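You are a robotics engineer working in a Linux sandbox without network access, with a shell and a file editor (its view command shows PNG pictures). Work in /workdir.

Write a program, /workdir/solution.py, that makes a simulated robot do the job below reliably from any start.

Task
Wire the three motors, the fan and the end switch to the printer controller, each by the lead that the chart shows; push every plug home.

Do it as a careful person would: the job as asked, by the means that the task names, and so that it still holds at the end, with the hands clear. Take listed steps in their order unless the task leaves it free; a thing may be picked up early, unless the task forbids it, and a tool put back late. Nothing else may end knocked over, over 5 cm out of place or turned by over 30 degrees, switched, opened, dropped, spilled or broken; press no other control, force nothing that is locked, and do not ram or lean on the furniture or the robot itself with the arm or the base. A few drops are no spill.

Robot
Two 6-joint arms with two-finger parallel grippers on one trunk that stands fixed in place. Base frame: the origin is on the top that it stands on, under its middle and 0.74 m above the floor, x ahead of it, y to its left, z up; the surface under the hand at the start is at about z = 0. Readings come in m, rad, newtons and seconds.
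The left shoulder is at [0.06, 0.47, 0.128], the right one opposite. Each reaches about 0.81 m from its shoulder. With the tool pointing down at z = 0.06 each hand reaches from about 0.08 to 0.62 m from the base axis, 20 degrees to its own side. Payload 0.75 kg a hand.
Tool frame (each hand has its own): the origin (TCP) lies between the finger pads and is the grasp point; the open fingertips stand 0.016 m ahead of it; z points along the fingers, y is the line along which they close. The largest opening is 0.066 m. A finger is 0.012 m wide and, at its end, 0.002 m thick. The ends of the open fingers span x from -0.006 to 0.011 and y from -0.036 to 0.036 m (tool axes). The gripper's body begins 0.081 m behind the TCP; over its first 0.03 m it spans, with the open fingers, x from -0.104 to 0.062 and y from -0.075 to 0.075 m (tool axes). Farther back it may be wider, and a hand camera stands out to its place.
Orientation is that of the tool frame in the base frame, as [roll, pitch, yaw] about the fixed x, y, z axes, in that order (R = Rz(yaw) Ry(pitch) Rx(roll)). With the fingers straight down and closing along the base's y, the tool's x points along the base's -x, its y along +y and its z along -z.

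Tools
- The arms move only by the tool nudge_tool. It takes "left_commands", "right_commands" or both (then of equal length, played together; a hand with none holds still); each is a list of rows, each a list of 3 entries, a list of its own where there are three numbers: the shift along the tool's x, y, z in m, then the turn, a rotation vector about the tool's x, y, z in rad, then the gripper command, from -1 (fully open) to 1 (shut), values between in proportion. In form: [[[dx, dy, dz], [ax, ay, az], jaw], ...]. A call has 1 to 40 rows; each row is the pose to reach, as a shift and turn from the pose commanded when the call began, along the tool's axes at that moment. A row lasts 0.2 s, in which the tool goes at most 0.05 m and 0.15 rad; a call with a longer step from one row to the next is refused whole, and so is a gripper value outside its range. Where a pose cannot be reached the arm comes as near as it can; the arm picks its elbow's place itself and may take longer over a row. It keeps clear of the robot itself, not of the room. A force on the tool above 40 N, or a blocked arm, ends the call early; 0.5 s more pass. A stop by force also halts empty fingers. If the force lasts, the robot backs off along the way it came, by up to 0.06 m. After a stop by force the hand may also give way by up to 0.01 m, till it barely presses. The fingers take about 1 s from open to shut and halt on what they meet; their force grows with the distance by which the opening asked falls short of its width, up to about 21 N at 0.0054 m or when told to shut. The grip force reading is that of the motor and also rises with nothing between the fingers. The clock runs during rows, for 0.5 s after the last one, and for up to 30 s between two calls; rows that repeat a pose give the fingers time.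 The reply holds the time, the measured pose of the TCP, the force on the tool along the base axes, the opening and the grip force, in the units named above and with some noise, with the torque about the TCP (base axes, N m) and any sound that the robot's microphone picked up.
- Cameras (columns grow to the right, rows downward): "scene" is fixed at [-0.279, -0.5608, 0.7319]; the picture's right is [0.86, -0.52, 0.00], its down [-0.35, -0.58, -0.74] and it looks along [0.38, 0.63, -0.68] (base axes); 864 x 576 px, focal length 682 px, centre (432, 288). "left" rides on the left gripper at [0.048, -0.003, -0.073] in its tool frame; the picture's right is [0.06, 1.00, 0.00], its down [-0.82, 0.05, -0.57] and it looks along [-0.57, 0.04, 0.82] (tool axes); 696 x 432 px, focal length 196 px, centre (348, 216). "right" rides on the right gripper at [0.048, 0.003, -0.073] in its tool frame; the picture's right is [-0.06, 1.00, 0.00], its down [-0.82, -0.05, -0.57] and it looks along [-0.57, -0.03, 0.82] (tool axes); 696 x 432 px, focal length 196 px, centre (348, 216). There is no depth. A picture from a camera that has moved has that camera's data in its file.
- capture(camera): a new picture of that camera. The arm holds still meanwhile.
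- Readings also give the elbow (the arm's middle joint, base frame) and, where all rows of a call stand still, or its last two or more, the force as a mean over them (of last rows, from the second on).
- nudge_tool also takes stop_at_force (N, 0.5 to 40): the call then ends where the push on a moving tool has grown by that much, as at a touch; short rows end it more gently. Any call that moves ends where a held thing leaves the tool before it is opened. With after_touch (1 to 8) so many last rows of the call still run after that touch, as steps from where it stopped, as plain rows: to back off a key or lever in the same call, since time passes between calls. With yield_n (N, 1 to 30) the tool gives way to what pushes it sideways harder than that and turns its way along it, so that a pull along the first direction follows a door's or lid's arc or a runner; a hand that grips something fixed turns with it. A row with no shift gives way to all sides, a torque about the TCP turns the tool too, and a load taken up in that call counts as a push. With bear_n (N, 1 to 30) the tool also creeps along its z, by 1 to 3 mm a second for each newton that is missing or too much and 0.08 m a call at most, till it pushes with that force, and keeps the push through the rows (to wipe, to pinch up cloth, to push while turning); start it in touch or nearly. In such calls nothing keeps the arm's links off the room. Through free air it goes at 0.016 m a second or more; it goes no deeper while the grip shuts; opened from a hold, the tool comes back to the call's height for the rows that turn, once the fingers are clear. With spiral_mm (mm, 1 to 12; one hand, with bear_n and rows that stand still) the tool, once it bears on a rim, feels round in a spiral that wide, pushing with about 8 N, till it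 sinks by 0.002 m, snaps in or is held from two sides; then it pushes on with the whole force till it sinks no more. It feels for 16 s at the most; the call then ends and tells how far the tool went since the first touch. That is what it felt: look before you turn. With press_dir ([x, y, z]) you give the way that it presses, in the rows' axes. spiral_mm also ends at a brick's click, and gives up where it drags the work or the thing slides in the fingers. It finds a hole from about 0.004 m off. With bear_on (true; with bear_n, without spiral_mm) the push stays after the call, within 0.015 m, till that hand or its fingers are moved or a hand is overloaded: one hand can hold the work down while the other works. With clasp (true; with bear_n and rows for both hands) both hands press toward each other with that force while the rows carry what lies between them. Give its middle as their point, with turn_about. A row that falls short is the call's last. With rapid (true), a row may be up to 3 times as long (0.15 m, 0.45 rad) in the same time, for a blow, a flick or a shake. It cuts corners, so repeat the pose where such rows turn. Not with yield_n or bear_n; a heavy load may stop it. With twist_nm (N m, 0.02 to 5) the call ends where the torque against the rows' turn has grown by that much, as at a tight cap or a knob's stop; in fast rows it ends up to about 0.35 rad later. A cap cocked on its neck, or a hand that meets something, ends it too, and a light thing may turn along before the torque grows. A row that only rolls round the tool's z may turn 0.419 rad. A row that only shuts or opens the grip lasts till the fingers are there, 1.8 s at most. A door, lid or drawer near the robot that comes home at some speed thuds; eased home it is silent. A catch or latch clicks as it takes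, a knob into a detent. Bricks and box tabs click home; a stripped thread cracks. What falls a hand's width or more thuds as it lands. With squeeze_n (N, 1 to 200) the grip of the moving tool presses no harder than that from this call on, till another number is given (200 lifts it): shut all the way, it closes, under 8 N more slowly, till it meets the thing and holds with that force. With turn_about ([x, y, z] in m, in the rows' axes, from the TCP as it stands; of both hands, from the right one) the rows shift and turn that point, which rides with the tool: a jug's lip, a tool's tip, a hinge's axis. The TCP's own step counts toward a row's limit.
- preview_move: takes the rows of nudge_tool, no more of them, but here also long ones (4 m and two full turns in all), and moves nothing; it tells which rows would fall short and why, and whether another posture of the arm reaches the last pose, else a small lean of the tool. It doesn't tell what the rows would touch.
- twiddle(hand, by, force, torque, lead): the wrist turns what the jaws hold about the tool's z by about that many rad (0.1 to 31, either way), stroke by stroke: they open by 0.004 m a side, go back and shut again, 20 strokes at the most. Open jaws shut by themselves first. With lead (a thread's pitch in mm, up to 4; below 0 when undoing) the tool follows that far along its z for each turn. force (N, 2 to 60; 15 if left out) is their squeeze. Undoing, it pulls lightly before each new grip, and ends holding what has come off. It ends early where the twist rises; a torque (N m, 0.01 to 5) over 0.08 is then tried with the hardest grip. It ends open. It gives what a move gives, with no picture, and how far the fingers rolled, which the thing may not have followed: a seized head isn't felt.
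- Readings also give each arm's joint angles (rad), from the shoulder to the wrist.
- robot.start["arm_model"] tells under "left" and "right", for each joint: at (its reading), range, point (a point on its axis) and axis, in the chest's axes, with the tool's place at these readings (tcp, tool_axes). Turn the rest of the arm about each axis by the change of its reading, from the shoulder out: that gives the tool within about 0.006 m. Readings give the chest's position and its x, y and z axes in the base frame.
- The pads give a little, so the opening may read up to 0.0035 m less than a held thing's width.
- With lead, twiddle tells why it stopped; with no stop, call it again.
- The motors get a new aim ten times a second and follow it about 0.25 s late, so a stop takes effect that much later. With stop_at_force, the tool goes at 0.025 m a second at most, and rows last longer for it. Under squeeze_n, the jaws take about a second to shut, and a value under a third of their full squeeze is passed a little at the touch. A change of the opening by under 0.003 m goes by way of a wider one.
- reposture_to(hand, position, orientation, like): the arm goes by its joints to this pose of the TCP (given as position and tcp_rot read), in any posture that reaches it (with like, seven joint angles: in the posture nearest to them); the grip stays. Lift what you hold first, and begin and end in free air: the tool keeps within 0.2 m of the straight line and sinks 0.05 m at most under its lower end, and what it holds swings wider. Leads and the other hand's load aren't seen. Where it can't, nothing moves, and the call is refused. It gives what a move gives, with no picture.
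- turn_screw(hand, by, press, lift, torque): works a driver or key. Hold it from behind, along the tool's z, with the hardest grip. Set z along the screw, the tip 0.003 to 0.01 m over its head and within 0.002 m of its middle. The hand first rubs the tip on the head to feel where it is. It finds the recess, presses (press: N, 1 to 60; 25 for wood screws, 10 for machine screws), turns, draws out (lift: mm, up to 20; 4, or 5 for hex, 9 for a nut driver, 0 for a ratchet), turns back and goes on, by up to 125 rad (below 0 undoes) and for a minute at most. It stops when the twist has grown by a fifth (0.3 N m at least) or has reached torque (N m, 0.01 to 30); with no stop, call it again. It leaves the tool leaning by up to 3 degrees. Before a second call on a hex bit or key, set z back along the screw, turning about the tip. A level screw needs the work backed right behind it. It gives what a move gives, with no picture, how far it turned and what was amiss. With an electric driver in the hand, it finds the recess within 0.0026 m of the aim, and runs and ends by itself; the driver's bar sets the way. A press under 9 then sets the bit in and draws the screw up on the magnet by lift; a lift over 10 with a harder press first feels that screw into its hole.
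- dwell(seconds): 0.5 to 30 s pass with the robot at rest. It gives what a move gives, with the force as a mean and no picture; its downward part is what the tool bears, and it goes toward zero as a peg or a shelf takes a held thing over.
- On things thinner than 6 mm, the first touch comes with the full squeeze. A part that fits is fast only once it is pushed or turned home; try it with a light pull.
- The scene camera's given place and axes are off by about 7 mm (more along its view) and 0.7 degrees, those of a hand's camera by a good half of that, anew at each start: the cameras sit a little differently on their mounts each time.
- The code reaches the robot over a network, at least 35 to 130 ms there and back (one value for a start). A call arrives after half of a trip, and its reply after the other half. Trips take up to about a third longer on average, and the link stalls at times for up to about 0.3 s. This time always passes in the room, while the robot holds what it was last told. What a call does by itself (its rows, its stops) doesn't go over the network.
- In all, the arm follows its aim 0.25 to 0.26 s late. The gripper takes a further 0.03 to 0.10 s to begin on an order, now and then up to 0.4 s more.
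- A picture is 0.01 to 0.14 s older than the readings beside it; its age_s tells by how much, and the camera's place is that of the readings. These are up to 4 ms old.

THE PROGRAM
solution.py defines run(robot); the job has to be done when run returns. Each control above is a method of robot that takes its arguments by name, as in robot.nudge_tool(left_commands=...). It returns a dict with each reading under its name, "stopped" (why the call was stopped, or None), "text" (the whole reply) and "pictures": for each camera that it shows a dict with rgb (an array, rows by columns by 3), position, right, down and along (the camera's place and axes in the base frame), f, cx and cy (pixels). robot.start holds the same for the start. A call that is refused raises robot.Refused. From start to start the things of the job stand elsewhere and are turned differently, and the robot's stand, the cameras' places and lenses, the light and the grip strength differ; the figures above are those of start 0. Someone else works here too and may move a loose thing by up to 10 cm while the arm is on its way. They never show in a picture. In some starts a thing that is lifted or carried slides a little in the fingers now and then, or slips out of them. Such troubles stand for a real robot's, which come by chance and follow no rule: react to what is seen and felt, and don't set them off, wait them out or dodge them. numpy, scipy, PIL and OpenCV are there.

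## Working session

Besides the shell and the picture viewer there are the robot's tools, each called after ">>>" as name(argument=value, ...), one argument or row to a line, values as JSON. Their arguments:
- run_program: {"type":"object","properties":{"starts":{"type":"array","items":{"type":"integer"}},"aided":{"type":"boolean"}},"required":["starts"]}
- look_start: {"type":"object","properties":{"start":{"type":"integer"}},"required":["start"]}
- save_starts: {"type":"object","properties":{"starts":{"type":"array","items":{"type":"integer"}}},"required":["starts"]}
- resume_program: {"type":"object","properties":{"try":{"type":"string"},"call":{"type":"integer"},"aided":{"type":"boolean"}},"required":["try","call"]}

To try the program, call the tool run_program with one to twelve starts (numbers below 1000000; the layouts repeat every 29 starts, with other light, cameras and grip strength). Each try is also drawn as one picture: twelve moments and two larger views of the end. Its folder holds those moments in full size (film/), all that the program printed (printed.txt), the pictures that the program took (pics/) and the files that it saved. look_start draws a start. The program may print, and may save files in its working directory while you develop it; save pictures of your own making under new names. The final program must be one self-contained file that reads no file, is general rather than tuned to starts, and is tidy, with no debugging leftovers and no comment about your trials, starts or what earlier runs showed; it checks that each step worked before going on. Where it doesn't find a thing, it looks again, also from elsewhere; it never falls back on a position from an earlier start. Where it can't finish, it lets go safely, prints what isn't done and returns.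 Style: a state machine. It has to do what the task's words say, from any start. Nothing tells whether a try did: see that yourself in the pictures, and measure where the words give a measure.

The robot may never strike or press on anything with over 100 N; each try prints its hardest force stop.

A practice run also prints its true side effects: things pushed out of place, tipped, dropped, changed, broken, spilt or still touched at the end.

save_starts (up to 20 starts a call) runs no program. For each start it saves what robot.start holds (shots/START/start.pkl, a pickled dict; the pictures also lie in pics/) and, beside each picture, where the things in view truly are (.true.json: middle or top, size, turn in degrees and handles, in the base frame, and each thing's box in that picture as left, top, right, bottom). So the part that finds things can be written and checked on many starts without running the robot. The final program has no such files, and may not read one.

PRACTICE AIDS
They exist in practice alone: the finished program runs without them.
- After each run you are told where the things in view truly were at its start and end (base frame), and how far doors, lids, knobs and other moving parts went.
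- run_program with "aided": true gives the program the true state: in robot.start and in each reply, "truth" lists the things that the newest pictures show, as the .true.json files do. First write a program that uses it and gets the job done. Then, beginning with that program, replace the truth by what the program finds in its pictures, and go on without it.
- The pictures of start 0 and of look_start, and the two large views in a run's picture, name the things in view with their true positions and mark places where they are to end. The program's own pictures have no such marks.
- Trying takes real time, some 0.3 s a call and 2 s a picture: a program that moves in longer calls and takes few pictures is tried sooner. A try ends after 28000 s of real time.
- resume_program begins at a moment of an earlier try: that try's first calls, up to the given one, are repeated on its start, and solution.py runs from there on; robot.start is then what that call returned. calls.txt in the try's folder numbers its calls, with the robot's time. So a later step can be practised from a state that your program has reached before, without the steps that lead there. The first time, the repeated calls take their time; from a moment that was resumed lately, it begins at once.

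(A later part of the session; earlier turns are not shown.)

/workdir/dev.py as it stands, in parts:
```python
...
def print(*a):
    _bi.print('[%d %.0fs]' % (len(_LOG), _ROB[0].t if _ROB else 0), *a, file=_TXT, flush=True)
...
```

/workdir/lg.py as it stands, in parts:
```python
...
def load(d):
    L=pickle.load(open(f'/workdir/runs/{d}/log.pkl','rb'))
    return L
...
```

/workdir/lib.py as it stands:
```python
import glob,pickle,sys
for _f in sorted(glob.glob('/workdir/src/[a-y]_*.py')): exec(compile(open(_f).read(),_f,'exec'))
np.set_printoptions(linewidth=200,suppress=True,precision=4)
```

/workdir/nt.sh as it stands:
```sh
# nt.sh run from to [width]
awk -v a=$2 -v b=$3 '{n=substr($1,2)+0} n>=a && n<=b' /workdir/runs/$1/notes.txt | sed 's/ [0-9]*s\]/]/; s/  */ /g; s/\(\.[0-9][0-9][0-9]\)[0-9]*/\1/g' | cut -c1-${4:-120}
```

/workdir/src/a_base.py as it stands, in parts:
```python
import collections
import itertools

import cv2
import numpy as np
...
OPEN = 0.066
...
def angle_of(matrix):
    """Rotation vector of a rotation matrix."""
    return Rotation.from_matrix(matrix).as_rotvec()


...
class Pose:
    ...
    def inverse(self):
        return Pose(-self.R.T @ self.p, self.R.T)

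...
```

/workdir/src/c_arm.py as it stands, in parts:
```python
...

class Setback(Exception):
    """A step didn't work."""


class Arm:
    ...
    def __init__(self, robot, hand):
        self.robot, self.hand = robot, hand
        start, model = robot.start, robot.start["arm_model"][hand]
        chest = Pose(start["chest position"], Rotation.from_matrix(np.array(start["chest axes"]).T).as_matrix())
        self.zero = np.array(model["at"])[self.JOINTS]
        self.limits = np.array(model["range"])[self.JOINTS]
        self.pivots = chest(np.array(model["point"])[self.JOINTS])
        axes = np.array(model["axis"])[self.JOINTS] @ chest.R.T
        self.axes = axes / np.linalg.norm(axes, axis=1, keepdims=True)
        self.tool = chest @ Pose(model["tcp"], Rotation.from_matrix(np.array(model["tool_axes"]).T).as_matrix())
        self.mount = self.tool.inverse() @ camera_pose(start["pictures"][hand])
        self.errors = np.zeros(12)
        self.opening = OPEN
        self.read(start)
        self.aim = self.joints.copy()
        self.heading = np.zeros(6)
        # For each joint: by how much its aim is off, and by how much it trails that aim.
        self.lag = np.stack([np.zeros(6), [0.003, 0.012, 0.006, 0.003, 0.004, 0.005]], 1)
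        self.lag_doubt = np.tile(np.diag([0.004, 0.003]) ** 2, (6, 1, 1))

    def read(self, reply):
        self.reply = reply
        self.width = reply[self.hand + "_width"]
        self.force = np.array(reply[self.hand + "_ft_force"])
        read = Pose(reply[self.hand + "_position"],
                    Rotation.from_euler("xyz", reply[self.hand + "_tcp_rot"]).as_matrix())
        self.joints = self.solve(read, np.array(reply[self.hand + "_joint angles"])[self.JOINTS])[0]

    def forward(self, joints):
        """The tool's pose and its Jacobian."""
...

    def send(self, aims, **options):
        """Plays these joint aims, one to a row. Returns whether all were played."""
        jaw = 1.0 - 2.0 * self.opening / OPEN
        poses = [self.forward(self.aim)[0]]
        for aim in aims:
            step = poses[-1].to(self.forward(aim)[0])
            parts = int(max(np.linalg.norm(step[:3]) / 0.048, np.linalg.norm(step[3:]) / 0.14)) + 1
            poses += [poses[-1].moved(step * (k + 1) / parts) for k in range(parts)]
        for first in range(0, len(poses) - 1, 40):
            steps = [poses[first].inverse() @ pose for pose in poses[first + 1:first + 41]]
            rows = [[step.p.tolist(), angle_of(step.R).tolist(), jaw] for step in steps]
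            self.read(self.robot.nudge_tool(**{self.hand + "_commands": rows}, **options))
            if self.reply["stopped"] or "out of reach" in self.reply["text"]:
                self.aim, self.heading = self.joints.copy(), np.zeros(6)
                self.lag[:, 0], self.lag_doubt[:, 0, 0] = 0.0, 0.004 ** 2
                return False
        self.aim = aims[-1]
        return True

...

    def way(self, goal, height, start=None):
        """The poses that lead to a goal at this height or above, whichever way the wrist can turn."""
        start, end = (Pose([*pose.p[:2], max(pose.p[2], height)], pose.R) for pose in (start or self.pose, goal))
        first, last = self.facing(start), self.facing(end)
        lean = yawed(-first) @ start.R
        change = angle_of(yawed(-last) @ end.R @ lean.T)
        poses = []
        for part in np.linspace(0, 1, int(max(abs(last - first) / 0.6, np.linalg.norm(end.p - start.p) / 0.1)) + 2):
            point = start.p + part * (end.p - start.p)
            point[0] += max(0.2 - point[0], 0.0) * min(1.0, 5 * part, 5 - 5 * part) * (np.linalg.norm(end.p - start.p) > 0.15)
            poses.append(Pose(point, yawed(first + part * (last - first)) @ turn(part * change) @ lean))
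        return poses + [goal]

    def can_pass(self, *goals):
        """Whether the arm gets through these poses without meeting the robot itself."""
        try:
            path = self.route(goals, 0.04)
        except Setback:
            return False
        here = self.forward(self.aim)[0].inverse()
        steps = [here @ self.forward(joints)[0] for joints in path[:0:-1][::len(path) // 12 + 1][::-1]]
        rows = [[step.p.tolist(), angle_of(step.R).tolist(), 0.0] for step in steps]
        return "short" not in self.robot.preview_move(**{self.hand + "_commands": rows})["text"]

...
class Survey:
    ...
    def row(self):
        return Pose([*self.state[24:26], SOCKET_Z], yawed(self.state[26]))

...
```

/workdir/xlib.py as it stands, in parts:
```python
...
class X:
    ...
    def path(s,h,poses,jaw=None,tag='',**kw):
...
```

View /workdir/v/a.png

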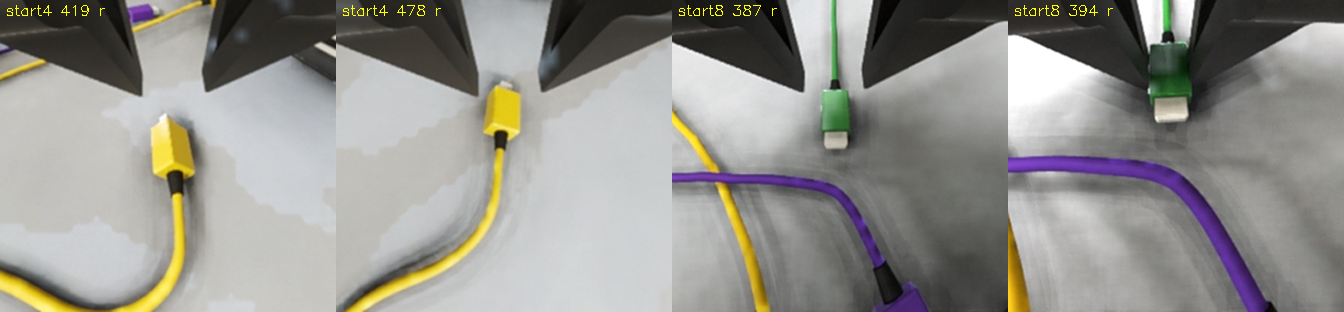

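```bash
cd /workdir && mkdir -p old && cp -r src old/src_012 && sh nt.sh 012_start4 60 66 200; python - <<'E'
s=open('src/c_arm.py').read()
s=s.replace('''        self.reply = reply
''','''        self.reply = reply
        self.heard.update(re.findall(r"\\w+", " ".join(re.findall(r"heard:(.*)", reply.get("text", "")))))
''')
s=s.replace('''        self.opening = OPEN
        self.read(start)''','''        self.opening, self.heard = OPEN, set()
        self.read(start)''')
s=s.replace('''    def send(self, aims, **options):
        """Plays these joint aims, one to a row. Returns whether all were played."""
        jaw = 1.0 - 2.0 * self.opening / OPEN
''','''    def rows(self, poses):
        """The tool's rows that lead from the first of these poses through the others."""
        rows, last = [], np.zeros(3)
        for pose in poses[1:]:
            step = poses[0].inverse() @ pose
            short = angle_of(step.R)
            long = short * (1 - 2 * np.pi / max(np.linalg.norm(short), 1e-9))
            last = min(short, long, key=lambda vector: np.linalg.norm(vector - last) + 9 * (np.linalg.norm(vector) < 1e-9 < np.linalg.norm(short)))
            rows.append([step.p.tolist(), last.tolist(), 1.0 - 2.0 * self.opening / OPEN])
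        return rows

    def send(self, aims, **options):
        """Plays these joint aims, one to a row. Returns whether all were played."""
'''.replace(" + 9 * (np.linalg.norm(vector) < 1e-9 < np.linalg.norm(short))","").replace("long = short * (1 - 2 * np.pi / max(np.linalg.norm(short), 1e-9))","long = short * (1 - 2 * np.pi / max(np.linalg.norm(short), 0.1))"))
s=s.replace('''        for first in range(0, len(poses) - 1, 40):
            steps = [poses[first].inverse() @ pose for pose in poses[first + 1:first + 41]]
            rows = [[step.p.tolist(), angle_of(step.R).tolist(), jaw] for step in steps]
            self.read(''','''        for first in range(0, len(poses) - 1, 22):
            rows = self.rows(poses[first:first + 23])
            self.read(''')
s=s.replace('''        here = self.forward(self.aim)[0].inverse()
        steps = [here @ self.forward(joints)[0] for joints in path[:0:-1][::len(path) // 12 + 1][::-1]]
        rows = [[step.p.tolist(), angle_of(step.R).tolist(), 0.0] for step in steps]
''','''        rows = self.rows([self.forward(joints)[0] for joints in [self.aim] + path[:0:-1][::len(path) // 30 + 1][::-1]])
''')
s=s.replace('''        poses = []
        for part in np.linspace(0, 1, int(max(abs(last - first) / 0.6, np.linalg.norm(end.p - start.p) / 0.1)) + 2):
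            point = start.p + part * (end.p - start.p)
            point[0] += max(0.2 - point[0], 0.0) * min(1.0, 5 * part, 5 - 5 * part) * (np.linalg.norm(end.p - start.p) > 0.15)
''','''        length, poses = np.linalg.norm(end.p - start.p), []
        for part in np.linspace(0, 1, int(max(abs(last - first) / 0.6, length / 0.05)) + 2):
            point = start.p + part * (end.p - start.p)
            if length > 0.15:
                point[0] += (np.clip(point[0], *LANE) - point[0]) * min(1.0, min(part, 1 - part) * length / 0.08)
''')
s=s.replace('''class Setback(Exception):''','''LANE = (0.19, 0.24)


class Setback(Exception):''')
s=s.replace("def way(self, goal, height, start=None):","def way(self, goal, height):").replace("(start or self.pose, goal)","(self.pose, goal)")
open('src/c_arm.py','w').write(s)
s=open('src/a_base.py').read()
s=s.replace("import itertools\n","import itertools\nimport re\n")
open('src/a_base.py','w').write(s)
E
cat > t1.py <<'E'
from lib import *
import json
for s in range(20):
    T=json.load(open(f'shots/{s}/pics/000_scene.true.json'))['things']
    print(s,' '.join(c[0]+':'+','.join('%.2f/%.2f'%tuple(t['centre'][:2]) for t in T if t['name']==c+' plug') for c in ('blue','green','purple','red','yellow')))
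E
python t1.py | sed 's/0\././g'
```

```text
[63] plugs [<red 0.163 -0.098 z6.1 yaw24 s0.85>, <red 0.195 -0.172 z6.0 yaw22 s0.83>] [(0.0, False), (0.0, False)]
[63] == pick ['red'] None right
[66] near <red 0.195 -0.172 z6.3 yaw23 s0.85> (0.0, False)
0 b:.18/.36,.20/.28 g:.20/.22,.19/.15 p:.21/.07,.24/-.01 r:.18/-.02,.19/-.10 y:.14/-.24,.11/-.32
1 b:.25/.36,.21/.29 g:.15/.28,.18/.21 p:.20/.12,.17/.05 r:.17/-.08,.14/-.15 y:.18/-.20,.18/-.28
2 b:.24/.30,.24/.22 g:.12/.14,.11/.06 p:.20/-.07,.21/-.15 r:.14/-.10,.10/-.17 y:.13/-.21,.13/-.29
3 b:.13/.29 g:.19/.19,.20/.11 p:.22/.04,.25/-.04 r:.25/-.10,.24/-.18 y:.10/-.16,.07/-.24
4 b:.31/.45,.27/.39 g:.15/.22,.16/.16 p:.21/.10,.21/.02 r:.16/-.10,.19/-.17 y:.23/-.27,.21/-.35
5 b:.18/.38,.15/.30 g:.23/.32,.24/.24 p:.17/.06,.17/-.02 r:.26/-.10,.26/-.18 y:.16/-.23,.13/-.31
6 b:.13/.37,.18/.30 g:.16/.18,.19/.11 p:.20/.00,.18/-.07 r:.14/-.12,.17/-.20 y:.09/-.18,.10/-.27
7 b:.19/.35,.14/.28 g:.20/.19,.20/.12 p:.21/.07,.17/.00 r:.10/.00,.09/-.08 y:.12/-.26,.08/-.32
8 b:.06/.30,.07/.23 g:.20/.19,.16/.12 p:.18/.06,.23/-.01 r:.23/-.12,.20/-.19 y:.21/-.32,.21/-.40
9 b:.24/.32,.25/.24 g:.19/.18,.22/.11 p:.25/-.03,.26/-.11 r:.14/.01,.13/-.08 y:.12/-.26,.13/-.34
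10 b:.20/.34,.18/.26 g:.25/.17,.23/.09 p:.17/.01,.15/-.07 r:.24/-.01,.22/-.09 y:.18/-.26,.22/-.33
11 b:.23/.23,.21/.15 g:.12/.15,.13/.07 p:.23/.03,.22/-.04 r:.25/-.15,.23/-.22 y:.17/-.25,.21/-.31
12 b:.07/.25,.09/.17 g:.12/.09,.10/.01 p:.22/.04,.21/-.04 r:.21/-.10,.21/-.17 y:.24/-.27,.23/-.35
13 b:.13/.23,.09/.16 g:.24/.13,.23/.05 p:.18/.07,.19/-.02 r:.22/-.07,.23/-.15 y:.19/-.25,.23/-.32
14 b:.09/.33,.13/.26 g:.15/.18,.11/.11 p:.19/.02,.22/-.05 r:.13/-.06,.13/-.14 y:.23/-.15,.23/-.23
15 b:.24/.33,.20/.26 g:.19/.16,.17/.08 p:.17/.01,.15/-.07 r:.25/.00,.22/-.07 y:.16/-.30,.18/-.38
16 b:.23/.37,.21/.29 g:.24/.24,.26/.16 p:.15/.01,.20/-.06 r:.13/-.09,.16/-.17 y:.18/-.25,.12/-.31
17 b:.21/.40,.23/.32 g:.18/.18,.23/.12 p:.22/.07,.22/-.01 r:.21/-.17,.25/-.24 y:.17/-.27,.16/-.35
18 b:.25/.36,.22/.28 g:.19/.21,.22/.13 p:.24/.07,.25/-.01 r:.14/.00,.16/-.08 y:.13/-.22
19 b:.07/.24,.05/.17 g:.14/.20,.13/.14 p:.22/.03,.17/-.04 r:.25/-.16,.23/-.24 y:.16/-.15,.17/-.23
```

```bash
cd /workdir; wc -l src/*.py dev.py; cat src/a_base.py; cat src/c_arm.py
```

```text
  120 src/a_base.py
  344 src/b_vision.py
  296 src/c_arm.py
  136 src/d_table.py
  514 src/e_task.py
   38 dev.py
 1448 total
import collections
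import itertools
import re

import cv2
import numpy as np
from scipy.spatial.transform import Rotation

HANDS = ("left", "right")
SIDE = {"left": 1.0, "right": -1.0}
HUES = {"red": 3.0, "yellow": 50.0, "green": 120.0, "blue": 219.0, "purple": 270.0}
DEG = np.pi / 180
UP = np.array([0.0, 0.0, 1.0])
OPEN = 0.066
HAND_HULL = np.array([[x, y * side, z] for side in (-1, 0, 1) for x, y, z in (
    (-0.007, 0.016, 0.016), (0.007, 0.016, 0.016), (-0.02, 0.04, -0.04), (0.025, 0.04, -0.04),
    (-0.104, 0.075, -0.081), (0.062, 0.075, -0.081), (0.07, 0.025, -0.06))])

# A plug's frame lies in the middle of its coloured body: x toward the nose, z across the flat sides.
BODY = np.array([0.012, 0.008, 0.006])
FILLET = 0.0013
NOSE = 0.008
BOOT = 0.009

# A socket's frame lies in the middle of its mouth: x inward, z up.
SOCKET_Z = 0.030
COLLAR = np.array([0.0032, 0.011, 0.0079])
MOUTH_HEIGHT = 0.0061
MOUTH_WIDTH = {"X": 0.0135, "Y": 0.0135, "Z": 0.0135, "STOP": 0.011, "FAN": 0.0085}

# The row of sockets from left to right: name, the port that it belongs to, and its place along the row.
SOCKETS = [("X motor", "X", 0.27), ("Y motor", "Y", 0.175), ("X port", "X", 0.08), ("Z port", "Z", 0.04),
           ("Y port", "Y", 0.0), ("STOP port", "STOP", -0.04), ("FAN port", "FAN", -0.08),
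           ("Z motor", "Z", -0.175), ("fan", "FAN", -0.265), ("end switch", "STOP", -0.35)]
ROW = np.array([place for _, _, place in SOCKETS])
CHART_ROWS = ("X", "Y", "Z", "FAN", "STOP")


# ---------------------------------------------------------------- geometry

def turn(vector):
    """Rotation matrix of a rotation vector."""
    return cv2.Rodrigues(np.asarray(vector, float))[0]


def angle_of(matrix):
    """Rotation vector of a rotation matrix."""
    return Rotation.from_matrix(matrix).as_rotvec()


def yawed(angle):
    return turn([0.0, 0.0, angle])


def attitude(yaw, tilt):
    """Tool axes with the fingers pointing down, leaning forward by tilt, and facing yaw."""
    return yawed(yaw) @ turn([0.0, -tilt, 0.0]) @ np.diag([-1.0, 1.0, -1.0])


def wrap(angle):
    return (angle + np.pi) % (2 * np.pi) - np.pi


class Pose:
    """A position p and axes R (columns)."""

    def __init__(self, p, R):
        self.p, self.R = np.array(p, float), np.array(R, float)

    def __matmul__(self, other):
        return Pose(self.p + self.R @ other.p, self.R @ other.R)

    def __call__(self, points):
        return np.asarray(points) @ self.R.T + self.p

    def inverse(self):
        return Pose(-self.R.T @ self.p, self.R.T)

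    def moved(self, step):
        """Shifted by step[:3] and turned by step[3:6], both in the outer axes."""
        return Pose(self.p + step[:3], turn(step[3:6]) @ self.R if len(step) > 3 else self.R)

    def nudged(self, step):
        """Shifted by step[:3] and turned by step[3:6], both in its own axes."""
        return self @ Pose(step[:3], turn(step[3:6]) if len(step) > 3 else np.eye(3))

    def to(self, other):
        """The step in the outer axes that leads to the other pose."""
        return np.r_[other.p - self.p, angle_of(other.R @ self.R.T)]

    @property
    def yaw(self):
        return np.arctan2(self.R[1, 0], self.R[0, 0])


def jacobian(function, x, step=1e-5):
    value = function(x)
    return value, np.stack([(function(x + d) - value) / step for d in np.eye(len(x)) * step], -1)


def box_corners(half):
    return np.array(list(itertools.product((-1, 1), repeat=3))) * half


def box_outline(middle, half, eye, fillet=0.0):
    """The edges that bound a rounded box's silhouette, each as (start, end, point inside, sign)."""
    edges, half = [], half - fillet
    for k in range(3):
        i, j = (k + 1) % 3, (k + 2) % 3
        for a, b in itertools.product((-1, 1), repeat=2):
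            if (a * (eye[i] - middle[i]) > half[i] + fillet) != (b * (eye[j] - middle[j]) > half[j] + fillet):
                corner, outward = np.zeros(3), np.zeros(3)
                corner[i], corner[j] = a * half[i], b * half[j]
                sight = middle + corner - eye
                outward[i], outward[j] = sight[j], -sight[i]
                outward *= np.sign(a * outward[i] + b * outward[j]) / np.linalg.norm(outward)
                corner += middle + fillet * outward
                along = np.eye(3)[k] * half[k]
                edges.append((corner - along, corner + along, middle, 1.0))
    return edges


# ---------------------------------------------------------------- arms

LANE = (0.19, 0.24)


class Setback(Exception):
    """A step didn't work."""


class Arm:
    """One arm, moved in true coordinates: it makes up for the joints' zero errors and friction."""

    JOINTS = [0, 1, 3, 4, 5, 6]
    STIFFNESS = np.array([62.0, 300.0, 280.0, 100.0, 250.0, 10.0])

    def __init__(self, robot, hand):
        self.robot, self.hand = robot, hand
        start, model = robot.start, robot.start["arm_model"][hand]
        chest = Pose(start["chest position"], Rotation.from_matrix(np.array(start["chest axes"]).T).as_matrix())
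        self.zero = np.array(model["at"])[self.JOINTS]
        self.limits = np.array(model["range"])[self.JOINTS]
        self.pivots = chest(np.array(model["point"])[self.JOINTS])
        axes = np.array(model["axis"])[self.JOINTS] @ chest.R.T
        self.axes = axes / np.linalg.norm(axes, axis=1, keepdims=True)
        self.tool = chest @ Pose(model["tcp"], Rotation.from_matrix(np.array(model["tool_axes"]).T).as_matrix())
        self.mount = self.tool.inverse() @ camera_pose(start["pictures"][hand])
        self.errors = np.zeros(12)
        self.opening, self.heard = OPEN, set()
        self.read(start)
        self.aim = self.joints.copy()
        self.heading = np.zeros(6)
        # For each joint: by how much its aim is off, and by how much it trails that aim.
        self.lag = np.stack([np.zeros(6), [0.003, 0.012, 0.006, 0.003, 0.004, 0.005]], 1)
        self.lag_doubt = np.tile(np.diag([0.004, 0.003]) ** 2, (6, 1, 1))

    def read(self, reply):
        self.reply = reply
        self.heard.update(re.findall(r"\w+", " ".join(re.findall(r"heard:(.*)", reply.get("text", "")))))
        self.width = reply[self.hand + "_width"]
        self.force = np.array(reply[self.hand + "_ft_force"])
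        read = Pose(reply[self.hand + "_position"],
                    Rotation.from_euler("xyz", reply[self.hand + "_tcp_rot"]).as_matrix())
        self.joints = self.solve(read, np.array(reply[self.hand + "_joint angles"])[self.JOINTS])[0]

    def forward(self, joints):
        """The tool's pose and its Jacobian."""
        R, shift, pivots, axes = np.eye(3), np.zeros(3), [], []
        for pivot, axis, angle in zip(self.pivots, self.axes, joints - self.zero):
            pivots.append(R @ pivot + shift)
            axes.append(R @ axis)
            R = R @ turn(axis * angle)
            shift = pivots[-1] - R @ pivot
        pose = Pose(shift, R) @ self.tool
        return pose, np.vstack([np.cross(axes, pose.p - np.array(pivots)).T, np.array(axes).T])

    def solve(self, goal, joints):
        """The joint angles near these that give the pose, and whether they do."""
        for _ in range(25):
            pose, slope = self.forward(joints)
            miss = pose.to(goal)
            if np.abs(miss).max() < 2e-6:
                return joints, True
            step = np.linalg.solve(slope.T @ slope + 1e-6 * np.eye(6), slope.T @ miss)
            joints = joints + step * min(1.0, 0.35 / np.abs(step).max())
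        return joints, False

    def joints_for(self, pose, near, margin=0.02):
        """The joint readings at which the tool truly has this pose, or None."""
        joints, solved = self.solve(pose, near + self.errors[:6])
        joints = joints - self.errors[:6]
        inside = np.all((joints > self.limits[:, 0] + margin) & (joints < self.limits[:, 1] - margin))
        return joints if solved and inside else None

    @property
    def pose(self):
        return self.forward(self.joints + self.errors[:6])[0]

    def camera(self, joints, errors):
        """The camera's true pose, and how it changes with each of the errors."""
        tool, slope = self.forward(joints + errors[:6])
        camera = tool.nudged(errors[6:]) @ self.mount
        slope = np.hstack([slope, np.kron(np.eye(2), tool.R)])
        slope[:3] += np.cross(slope[3:].T, camera.p - tool.p).T
        return camera, slope

    def look(self):
        picture = self.robot.capture(camera=self.hand)["pictures"][self.hand]
        joints = self.solve(camera_pose(picture) @ self.mount.inverse(), self.joints)[0]
        view = View(picture, self.camera(joints, self.errors)[0])
        view.joints, view.tool = joints, self.forward(joints + self.errors[:6])[0]
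        return view

    def rows(self, poses):
        """The tool's rows that lead from the first of these poses through the others."""
        rows, last = [], np.zeros(3)
        for pose in poses[1:]:
            step = poses[0].inverse() @ pose
            short = angle_of(step.R)
            long = short * (1 - 2 * np.pi / max(np.linalg.norm(short), 0.1))
            last = min(short, long, key=lambda vector: np.linalg.norm(vector - last))
            rows.append([step.p.tolist(), last.tolist(), 1.0 - 2.0 * self.opening / OPEN])
        return rows

    def send(self, aims, **options):
        """Plays these joint aims, one to a row. Returns whether all were played."""
        poses = [self.forward(self.aim)[0]]
        for aim in aims:
            step = poses[-1].to(self.forward(aim)[0])
            parts = int(max(np.linalg.norm(step[:3]) / 0.048, np.linalg.norm(step[3:]) / 0.14)) + 1
            poses += [poses[-1].moved(step * (k + 1) / parts) for k in range(parts)]
        for first in range(0, len(poses) - 1, 22):
            rows = self.rows(poses[first:first + 23])
            self.read(self.robot.nudge_tool(**{self.hand + "_commands": rows}, **options))
            if self.reply["stopped"] or "out of reach" in self.reply["text"]:
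                self.aim, self.heading = self.joints.copy(), np.zeros(6)
                self.lag[:, 0], self.lag_doubt[:, 0, 0] = 0.0, 0.004 ** 2
                return False
        self.aim = aims[-1]
        return True

    def route(self, goals, pace):
        """The joint angles along straight lines through these poses, a row apart."""
        pose, path = self.pose, [self.joints]
        for goal in goals:
            step = pose.to(goal)
            parts = int(max(np.linalg.norm(step[:3]) / pace, np.linalg.norm(step[3:]) / 0.11)) + 1
            for k in range(parts):
                joints = self.joints_for(pose.moved(step * (k + 1) / parts), path[-1], 0.0)
                if joints is None or np.abs(joints - path[-1]).max() > 0.7:
                    raise Setback(f"the {self.hand} hand can't get to {np.round(goal.p, 3)}")
                path.append(joints)
            pose = goal
        return path

    def bearing(self, point):
        """The direction from the shoulder to a point."""
        return np.arctan2(*(point - self.pivots[0])[1::-1])

    def facing(self, pose):
        """The tool's yaw, counted the way that the wrist can turn."""
        bearing = self.bearing(pose.p)
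        return bearing + wrap(np.arctan2(-pose.R[0, 1], pose.R[1, 1]) - bearing)

    def reaches(self, pose, spare=0.025):
        """Whether the hand can take this pose with some room left in the joints."""
        bearing = self.bearing(pose.p)
        side = SIDE[self.hand]
        near = np.array([-side * bearing, 0.3, 1.2, 0.0, 1.6, side * (self.facing(pose) - bearing)])
        joints = self.joints_for(pose, near, 0.1)
        return joints is not None and self.joints_for(pose.moved(spare * yawed(bearing)[:, 0]), joints) is not None

    def way(self, goal, height):
        """The poses that lead to a goal at this height or above, whichever way the wrist can turn."""
        start, end = (Pose([*pose.p[:2], max(pose.p[2], height)], pose.R) for pose in (self.pose, goal))
        first, last = self.facing(start), self.facing(end)
        lean = yawed(-first) @ start.R
        change = angle_of(yawed(-last) @ end.R @ lean.T)
        length, poses = np.linalg.norm(end.p - start.p), []
        for part in np.linspace(0, 1, int(max(abs(last - first) / 0.6, length / 0.05)) + 2):
            point = start.p + part * (end.p - start.p)
            if length > 0.15:
                point[0] += (np.clip(point[0], *LANE) - point[0]) * min(1.0, min(part, 1 - part) * length / 0.08)
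            poses.append(Pose(point, yawed(first + part * (last - first)) @ turn(part * change) @ lean))
        return poses + [goal]

    def can_pass(self, *goals):
        """Whether the arm gets through these poses without meeting the robot itself."""
        try:
            path = self.route(goals, 0.04)
        except Setback:
            return False
        rows = self.rows([self.forward(joints)[0] for joints in [self.aim] + path[:0:-1][::len(path) // 30 + 1][::-1]])
        return "short" not in self.robot.preview_move(**{self.hand + "_commands": rows})["text"]

    def give(self, push, point):
        """How far the joints' aims must lead for the tool to push with this force at a point."""
        pose, slope = self.forward(self.joints + self.errors[:6])
        return slope.T @ np.r_[push, np.cross(point - pose.p, push)] / self.STIFFNESS

    def move(self, *goals, pace=0.03, opening=None, hold=1, free=True, lead=None, **options):
        """Moves through these poses, leading each joint by its friction. Returns whether it got through."""
        if opening is not None:
            self.opening = opening
        path, aims, before = self.route(goals, pace), [], self.joints
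        for last, joints in zip(path, path[1:]):
            self.heading = (self.heading + (joints - last) / 0.0008).clip(-1, 1)
            aims.append(joints + self.lag[:, 0] + self.heading * self.lag[:, 1])
        if lead is not None:
            aims += [aims[-1] + step for step in lead]
        if not self.send(aims + aims[-1:] * hold, **options):
            return False
        if free:
            self.learn_lag(np.abs(self.joints - before))
        return True

    def learn_lag(self, travel):
        for k in range(6):
            doubt = self.lag_doubt[k]
            doubt += np.diag([0.0008 + 0.006 * min(travel.max(), 0.6), 0.0003]) ** 2
            if abs(self.heading[k]) == 1:
                row = np.array([1.0, self.heading[k]])
                gain = doubt @ row / (row @ doubt @ row + 0.0013 ** 2)
                self.lag[k] += gain * np.clip(self.aim[k] - self.joints[k] - row @ self.lag[k], -0.012, 0.012)
                doubt -= np.outer(gain, row @ doubt)
        self.lag[:, 1] = self.lag[:, 1].clip(0.0005, 0.025)

    def grip(self, opening, rows=3):
        self.opening = opening
        return self.send([self.aim] * rows)


# ---------------------------------------------------------------- calibration

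class Survey:
    """Finds the row of sockets and both arms' errors together, from all sightings of sockets."""

    ARM_SPREAD = [0.02, 0.01, 0.01, 0.045, 0.03, 0.045] + [0.006] * 3 + [0.006] * 3

    def __init__(self, arms):
        self.arms, self.sightings = arms, []
        self.spread = np.array(self.ARM_SPREAD * 2 + [0.03, 0.2, 0.06])
        self.guess, self.state = np.zeros(27), np.zeros(27)
        self.covariance = np.diag(self.spread ** 2)

    @property
    def row(self):
        return Pose([*self.state[24:26], SOCKET_Z], yawed(self.state[26]))

    def socket(self, index):
        return self.row.nudged([0.0, ROW[index], 0.0])

    @property
    def mouths(self):
        return self.row(ROW[:, None] * [0.0, 1.0, 0.0])

    def camera(self, hand, joints):
        """The camera's pose, and how it moves against the row with each unknown."""
        first = 12 * HANDS.index(hand)
        camera, own = self.arms[hand].camera(joints, self.state[first:first + 12])
        slope = np.zeros((6, 27))
        slope[:, first:first + 12] = own
        slope[:2, 24:26] = -np.eye(2)
        slope[:, 26] = -np.r_[np.cross(UP, camera.p - self.row.p), UP]
        return camera, slope

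    def doubt(self, hand, joints):
        slope = self.camera(hand, joints)[1]
        return slope @ self.covariance @ slope.T

    def sight(self, hand, view, at_least=1):
        """Takes in the empty sockets that a picture shows. Returns {socket: its width}."""
        mouths = find_mouths(view)
        if len(mouths) < at_least:
            return {}
        if not self.sightings:
            places = view.at_height(mouths[:, :2], SOCKET_Z)
            near = np.linalg.norm(places - view.pose.p, axis=1) < 0.45
            if near.sum() < at_least:
                return {}
            self.guess[24:26] = self.state[24:26] = np.median(places[near, :2], 0)
        prior = self.doubt(hand, view.joints) + np.diag([0.0006] * 3 + [0.004] * 3) ** 2
        pairs, view.pose = match_mouths(view, mouths, self.mouths, prior)
        found = {}
        for index, mouth in pairs.items():
            start = self.socket(index)
            start.p = view.pose.p + view.rays(mouths[mouth, :2]) * view.f / view.scale(start.p)
            fit, width = max(((fit_socket(view, start, width), width) for width in set(MOUTH_WIDTH.values())),
                             key=lambda trial: trial[0].share)
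            if fit.share > 0.6:
                found[index] = (view.project(fit.pose.p), width)
        if len(found) >= at_least:
            self.add(hand, view, {index: pixel for index, (pixel, _) in found.items()})
        else:
            found = {}
        view.pose = self.camera(hand, view.joints)[0]
        return {index: width for index, (_, width) in found.items()}

    def add(self, hand, view, pixels):
        self.sightings.append((hand, view.joints, list(pixels), np.array(list(pixels.values()))))
        for tolerance in (8.0, 2.0, 0.6, 0.6) if len(self.sightings) < 14 else (0.6, 0.6):
            normal = np.diag(self.spread ** -2)
            gradient = normal @ (self.state - self.guess)
            for hand, joints, indices, seen in self.sightings:
                camera, slope = self.camera(hand, joints)
                points = self.mouths[indices]
                miss, change = jacobian(lambda x: (view.project(points, camera.moved(x)) - seen).ravel(), np.zeros(6))
                change = change @ slope
                weight = 1 / (1 + (miss / tolerance) ** 2) / 0.25 ** 2
                normal += change.T * weight @ change
                gradient += change.T * weight @ miss
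            self.covariance = np.linalg.inv(normal)
            self.state -= self.covariance @ gradient
        for k, hand in enumerate(HANDS):
            self.arms[hand].errors = self.state[12 * k:12 * k + 12].copy()
```

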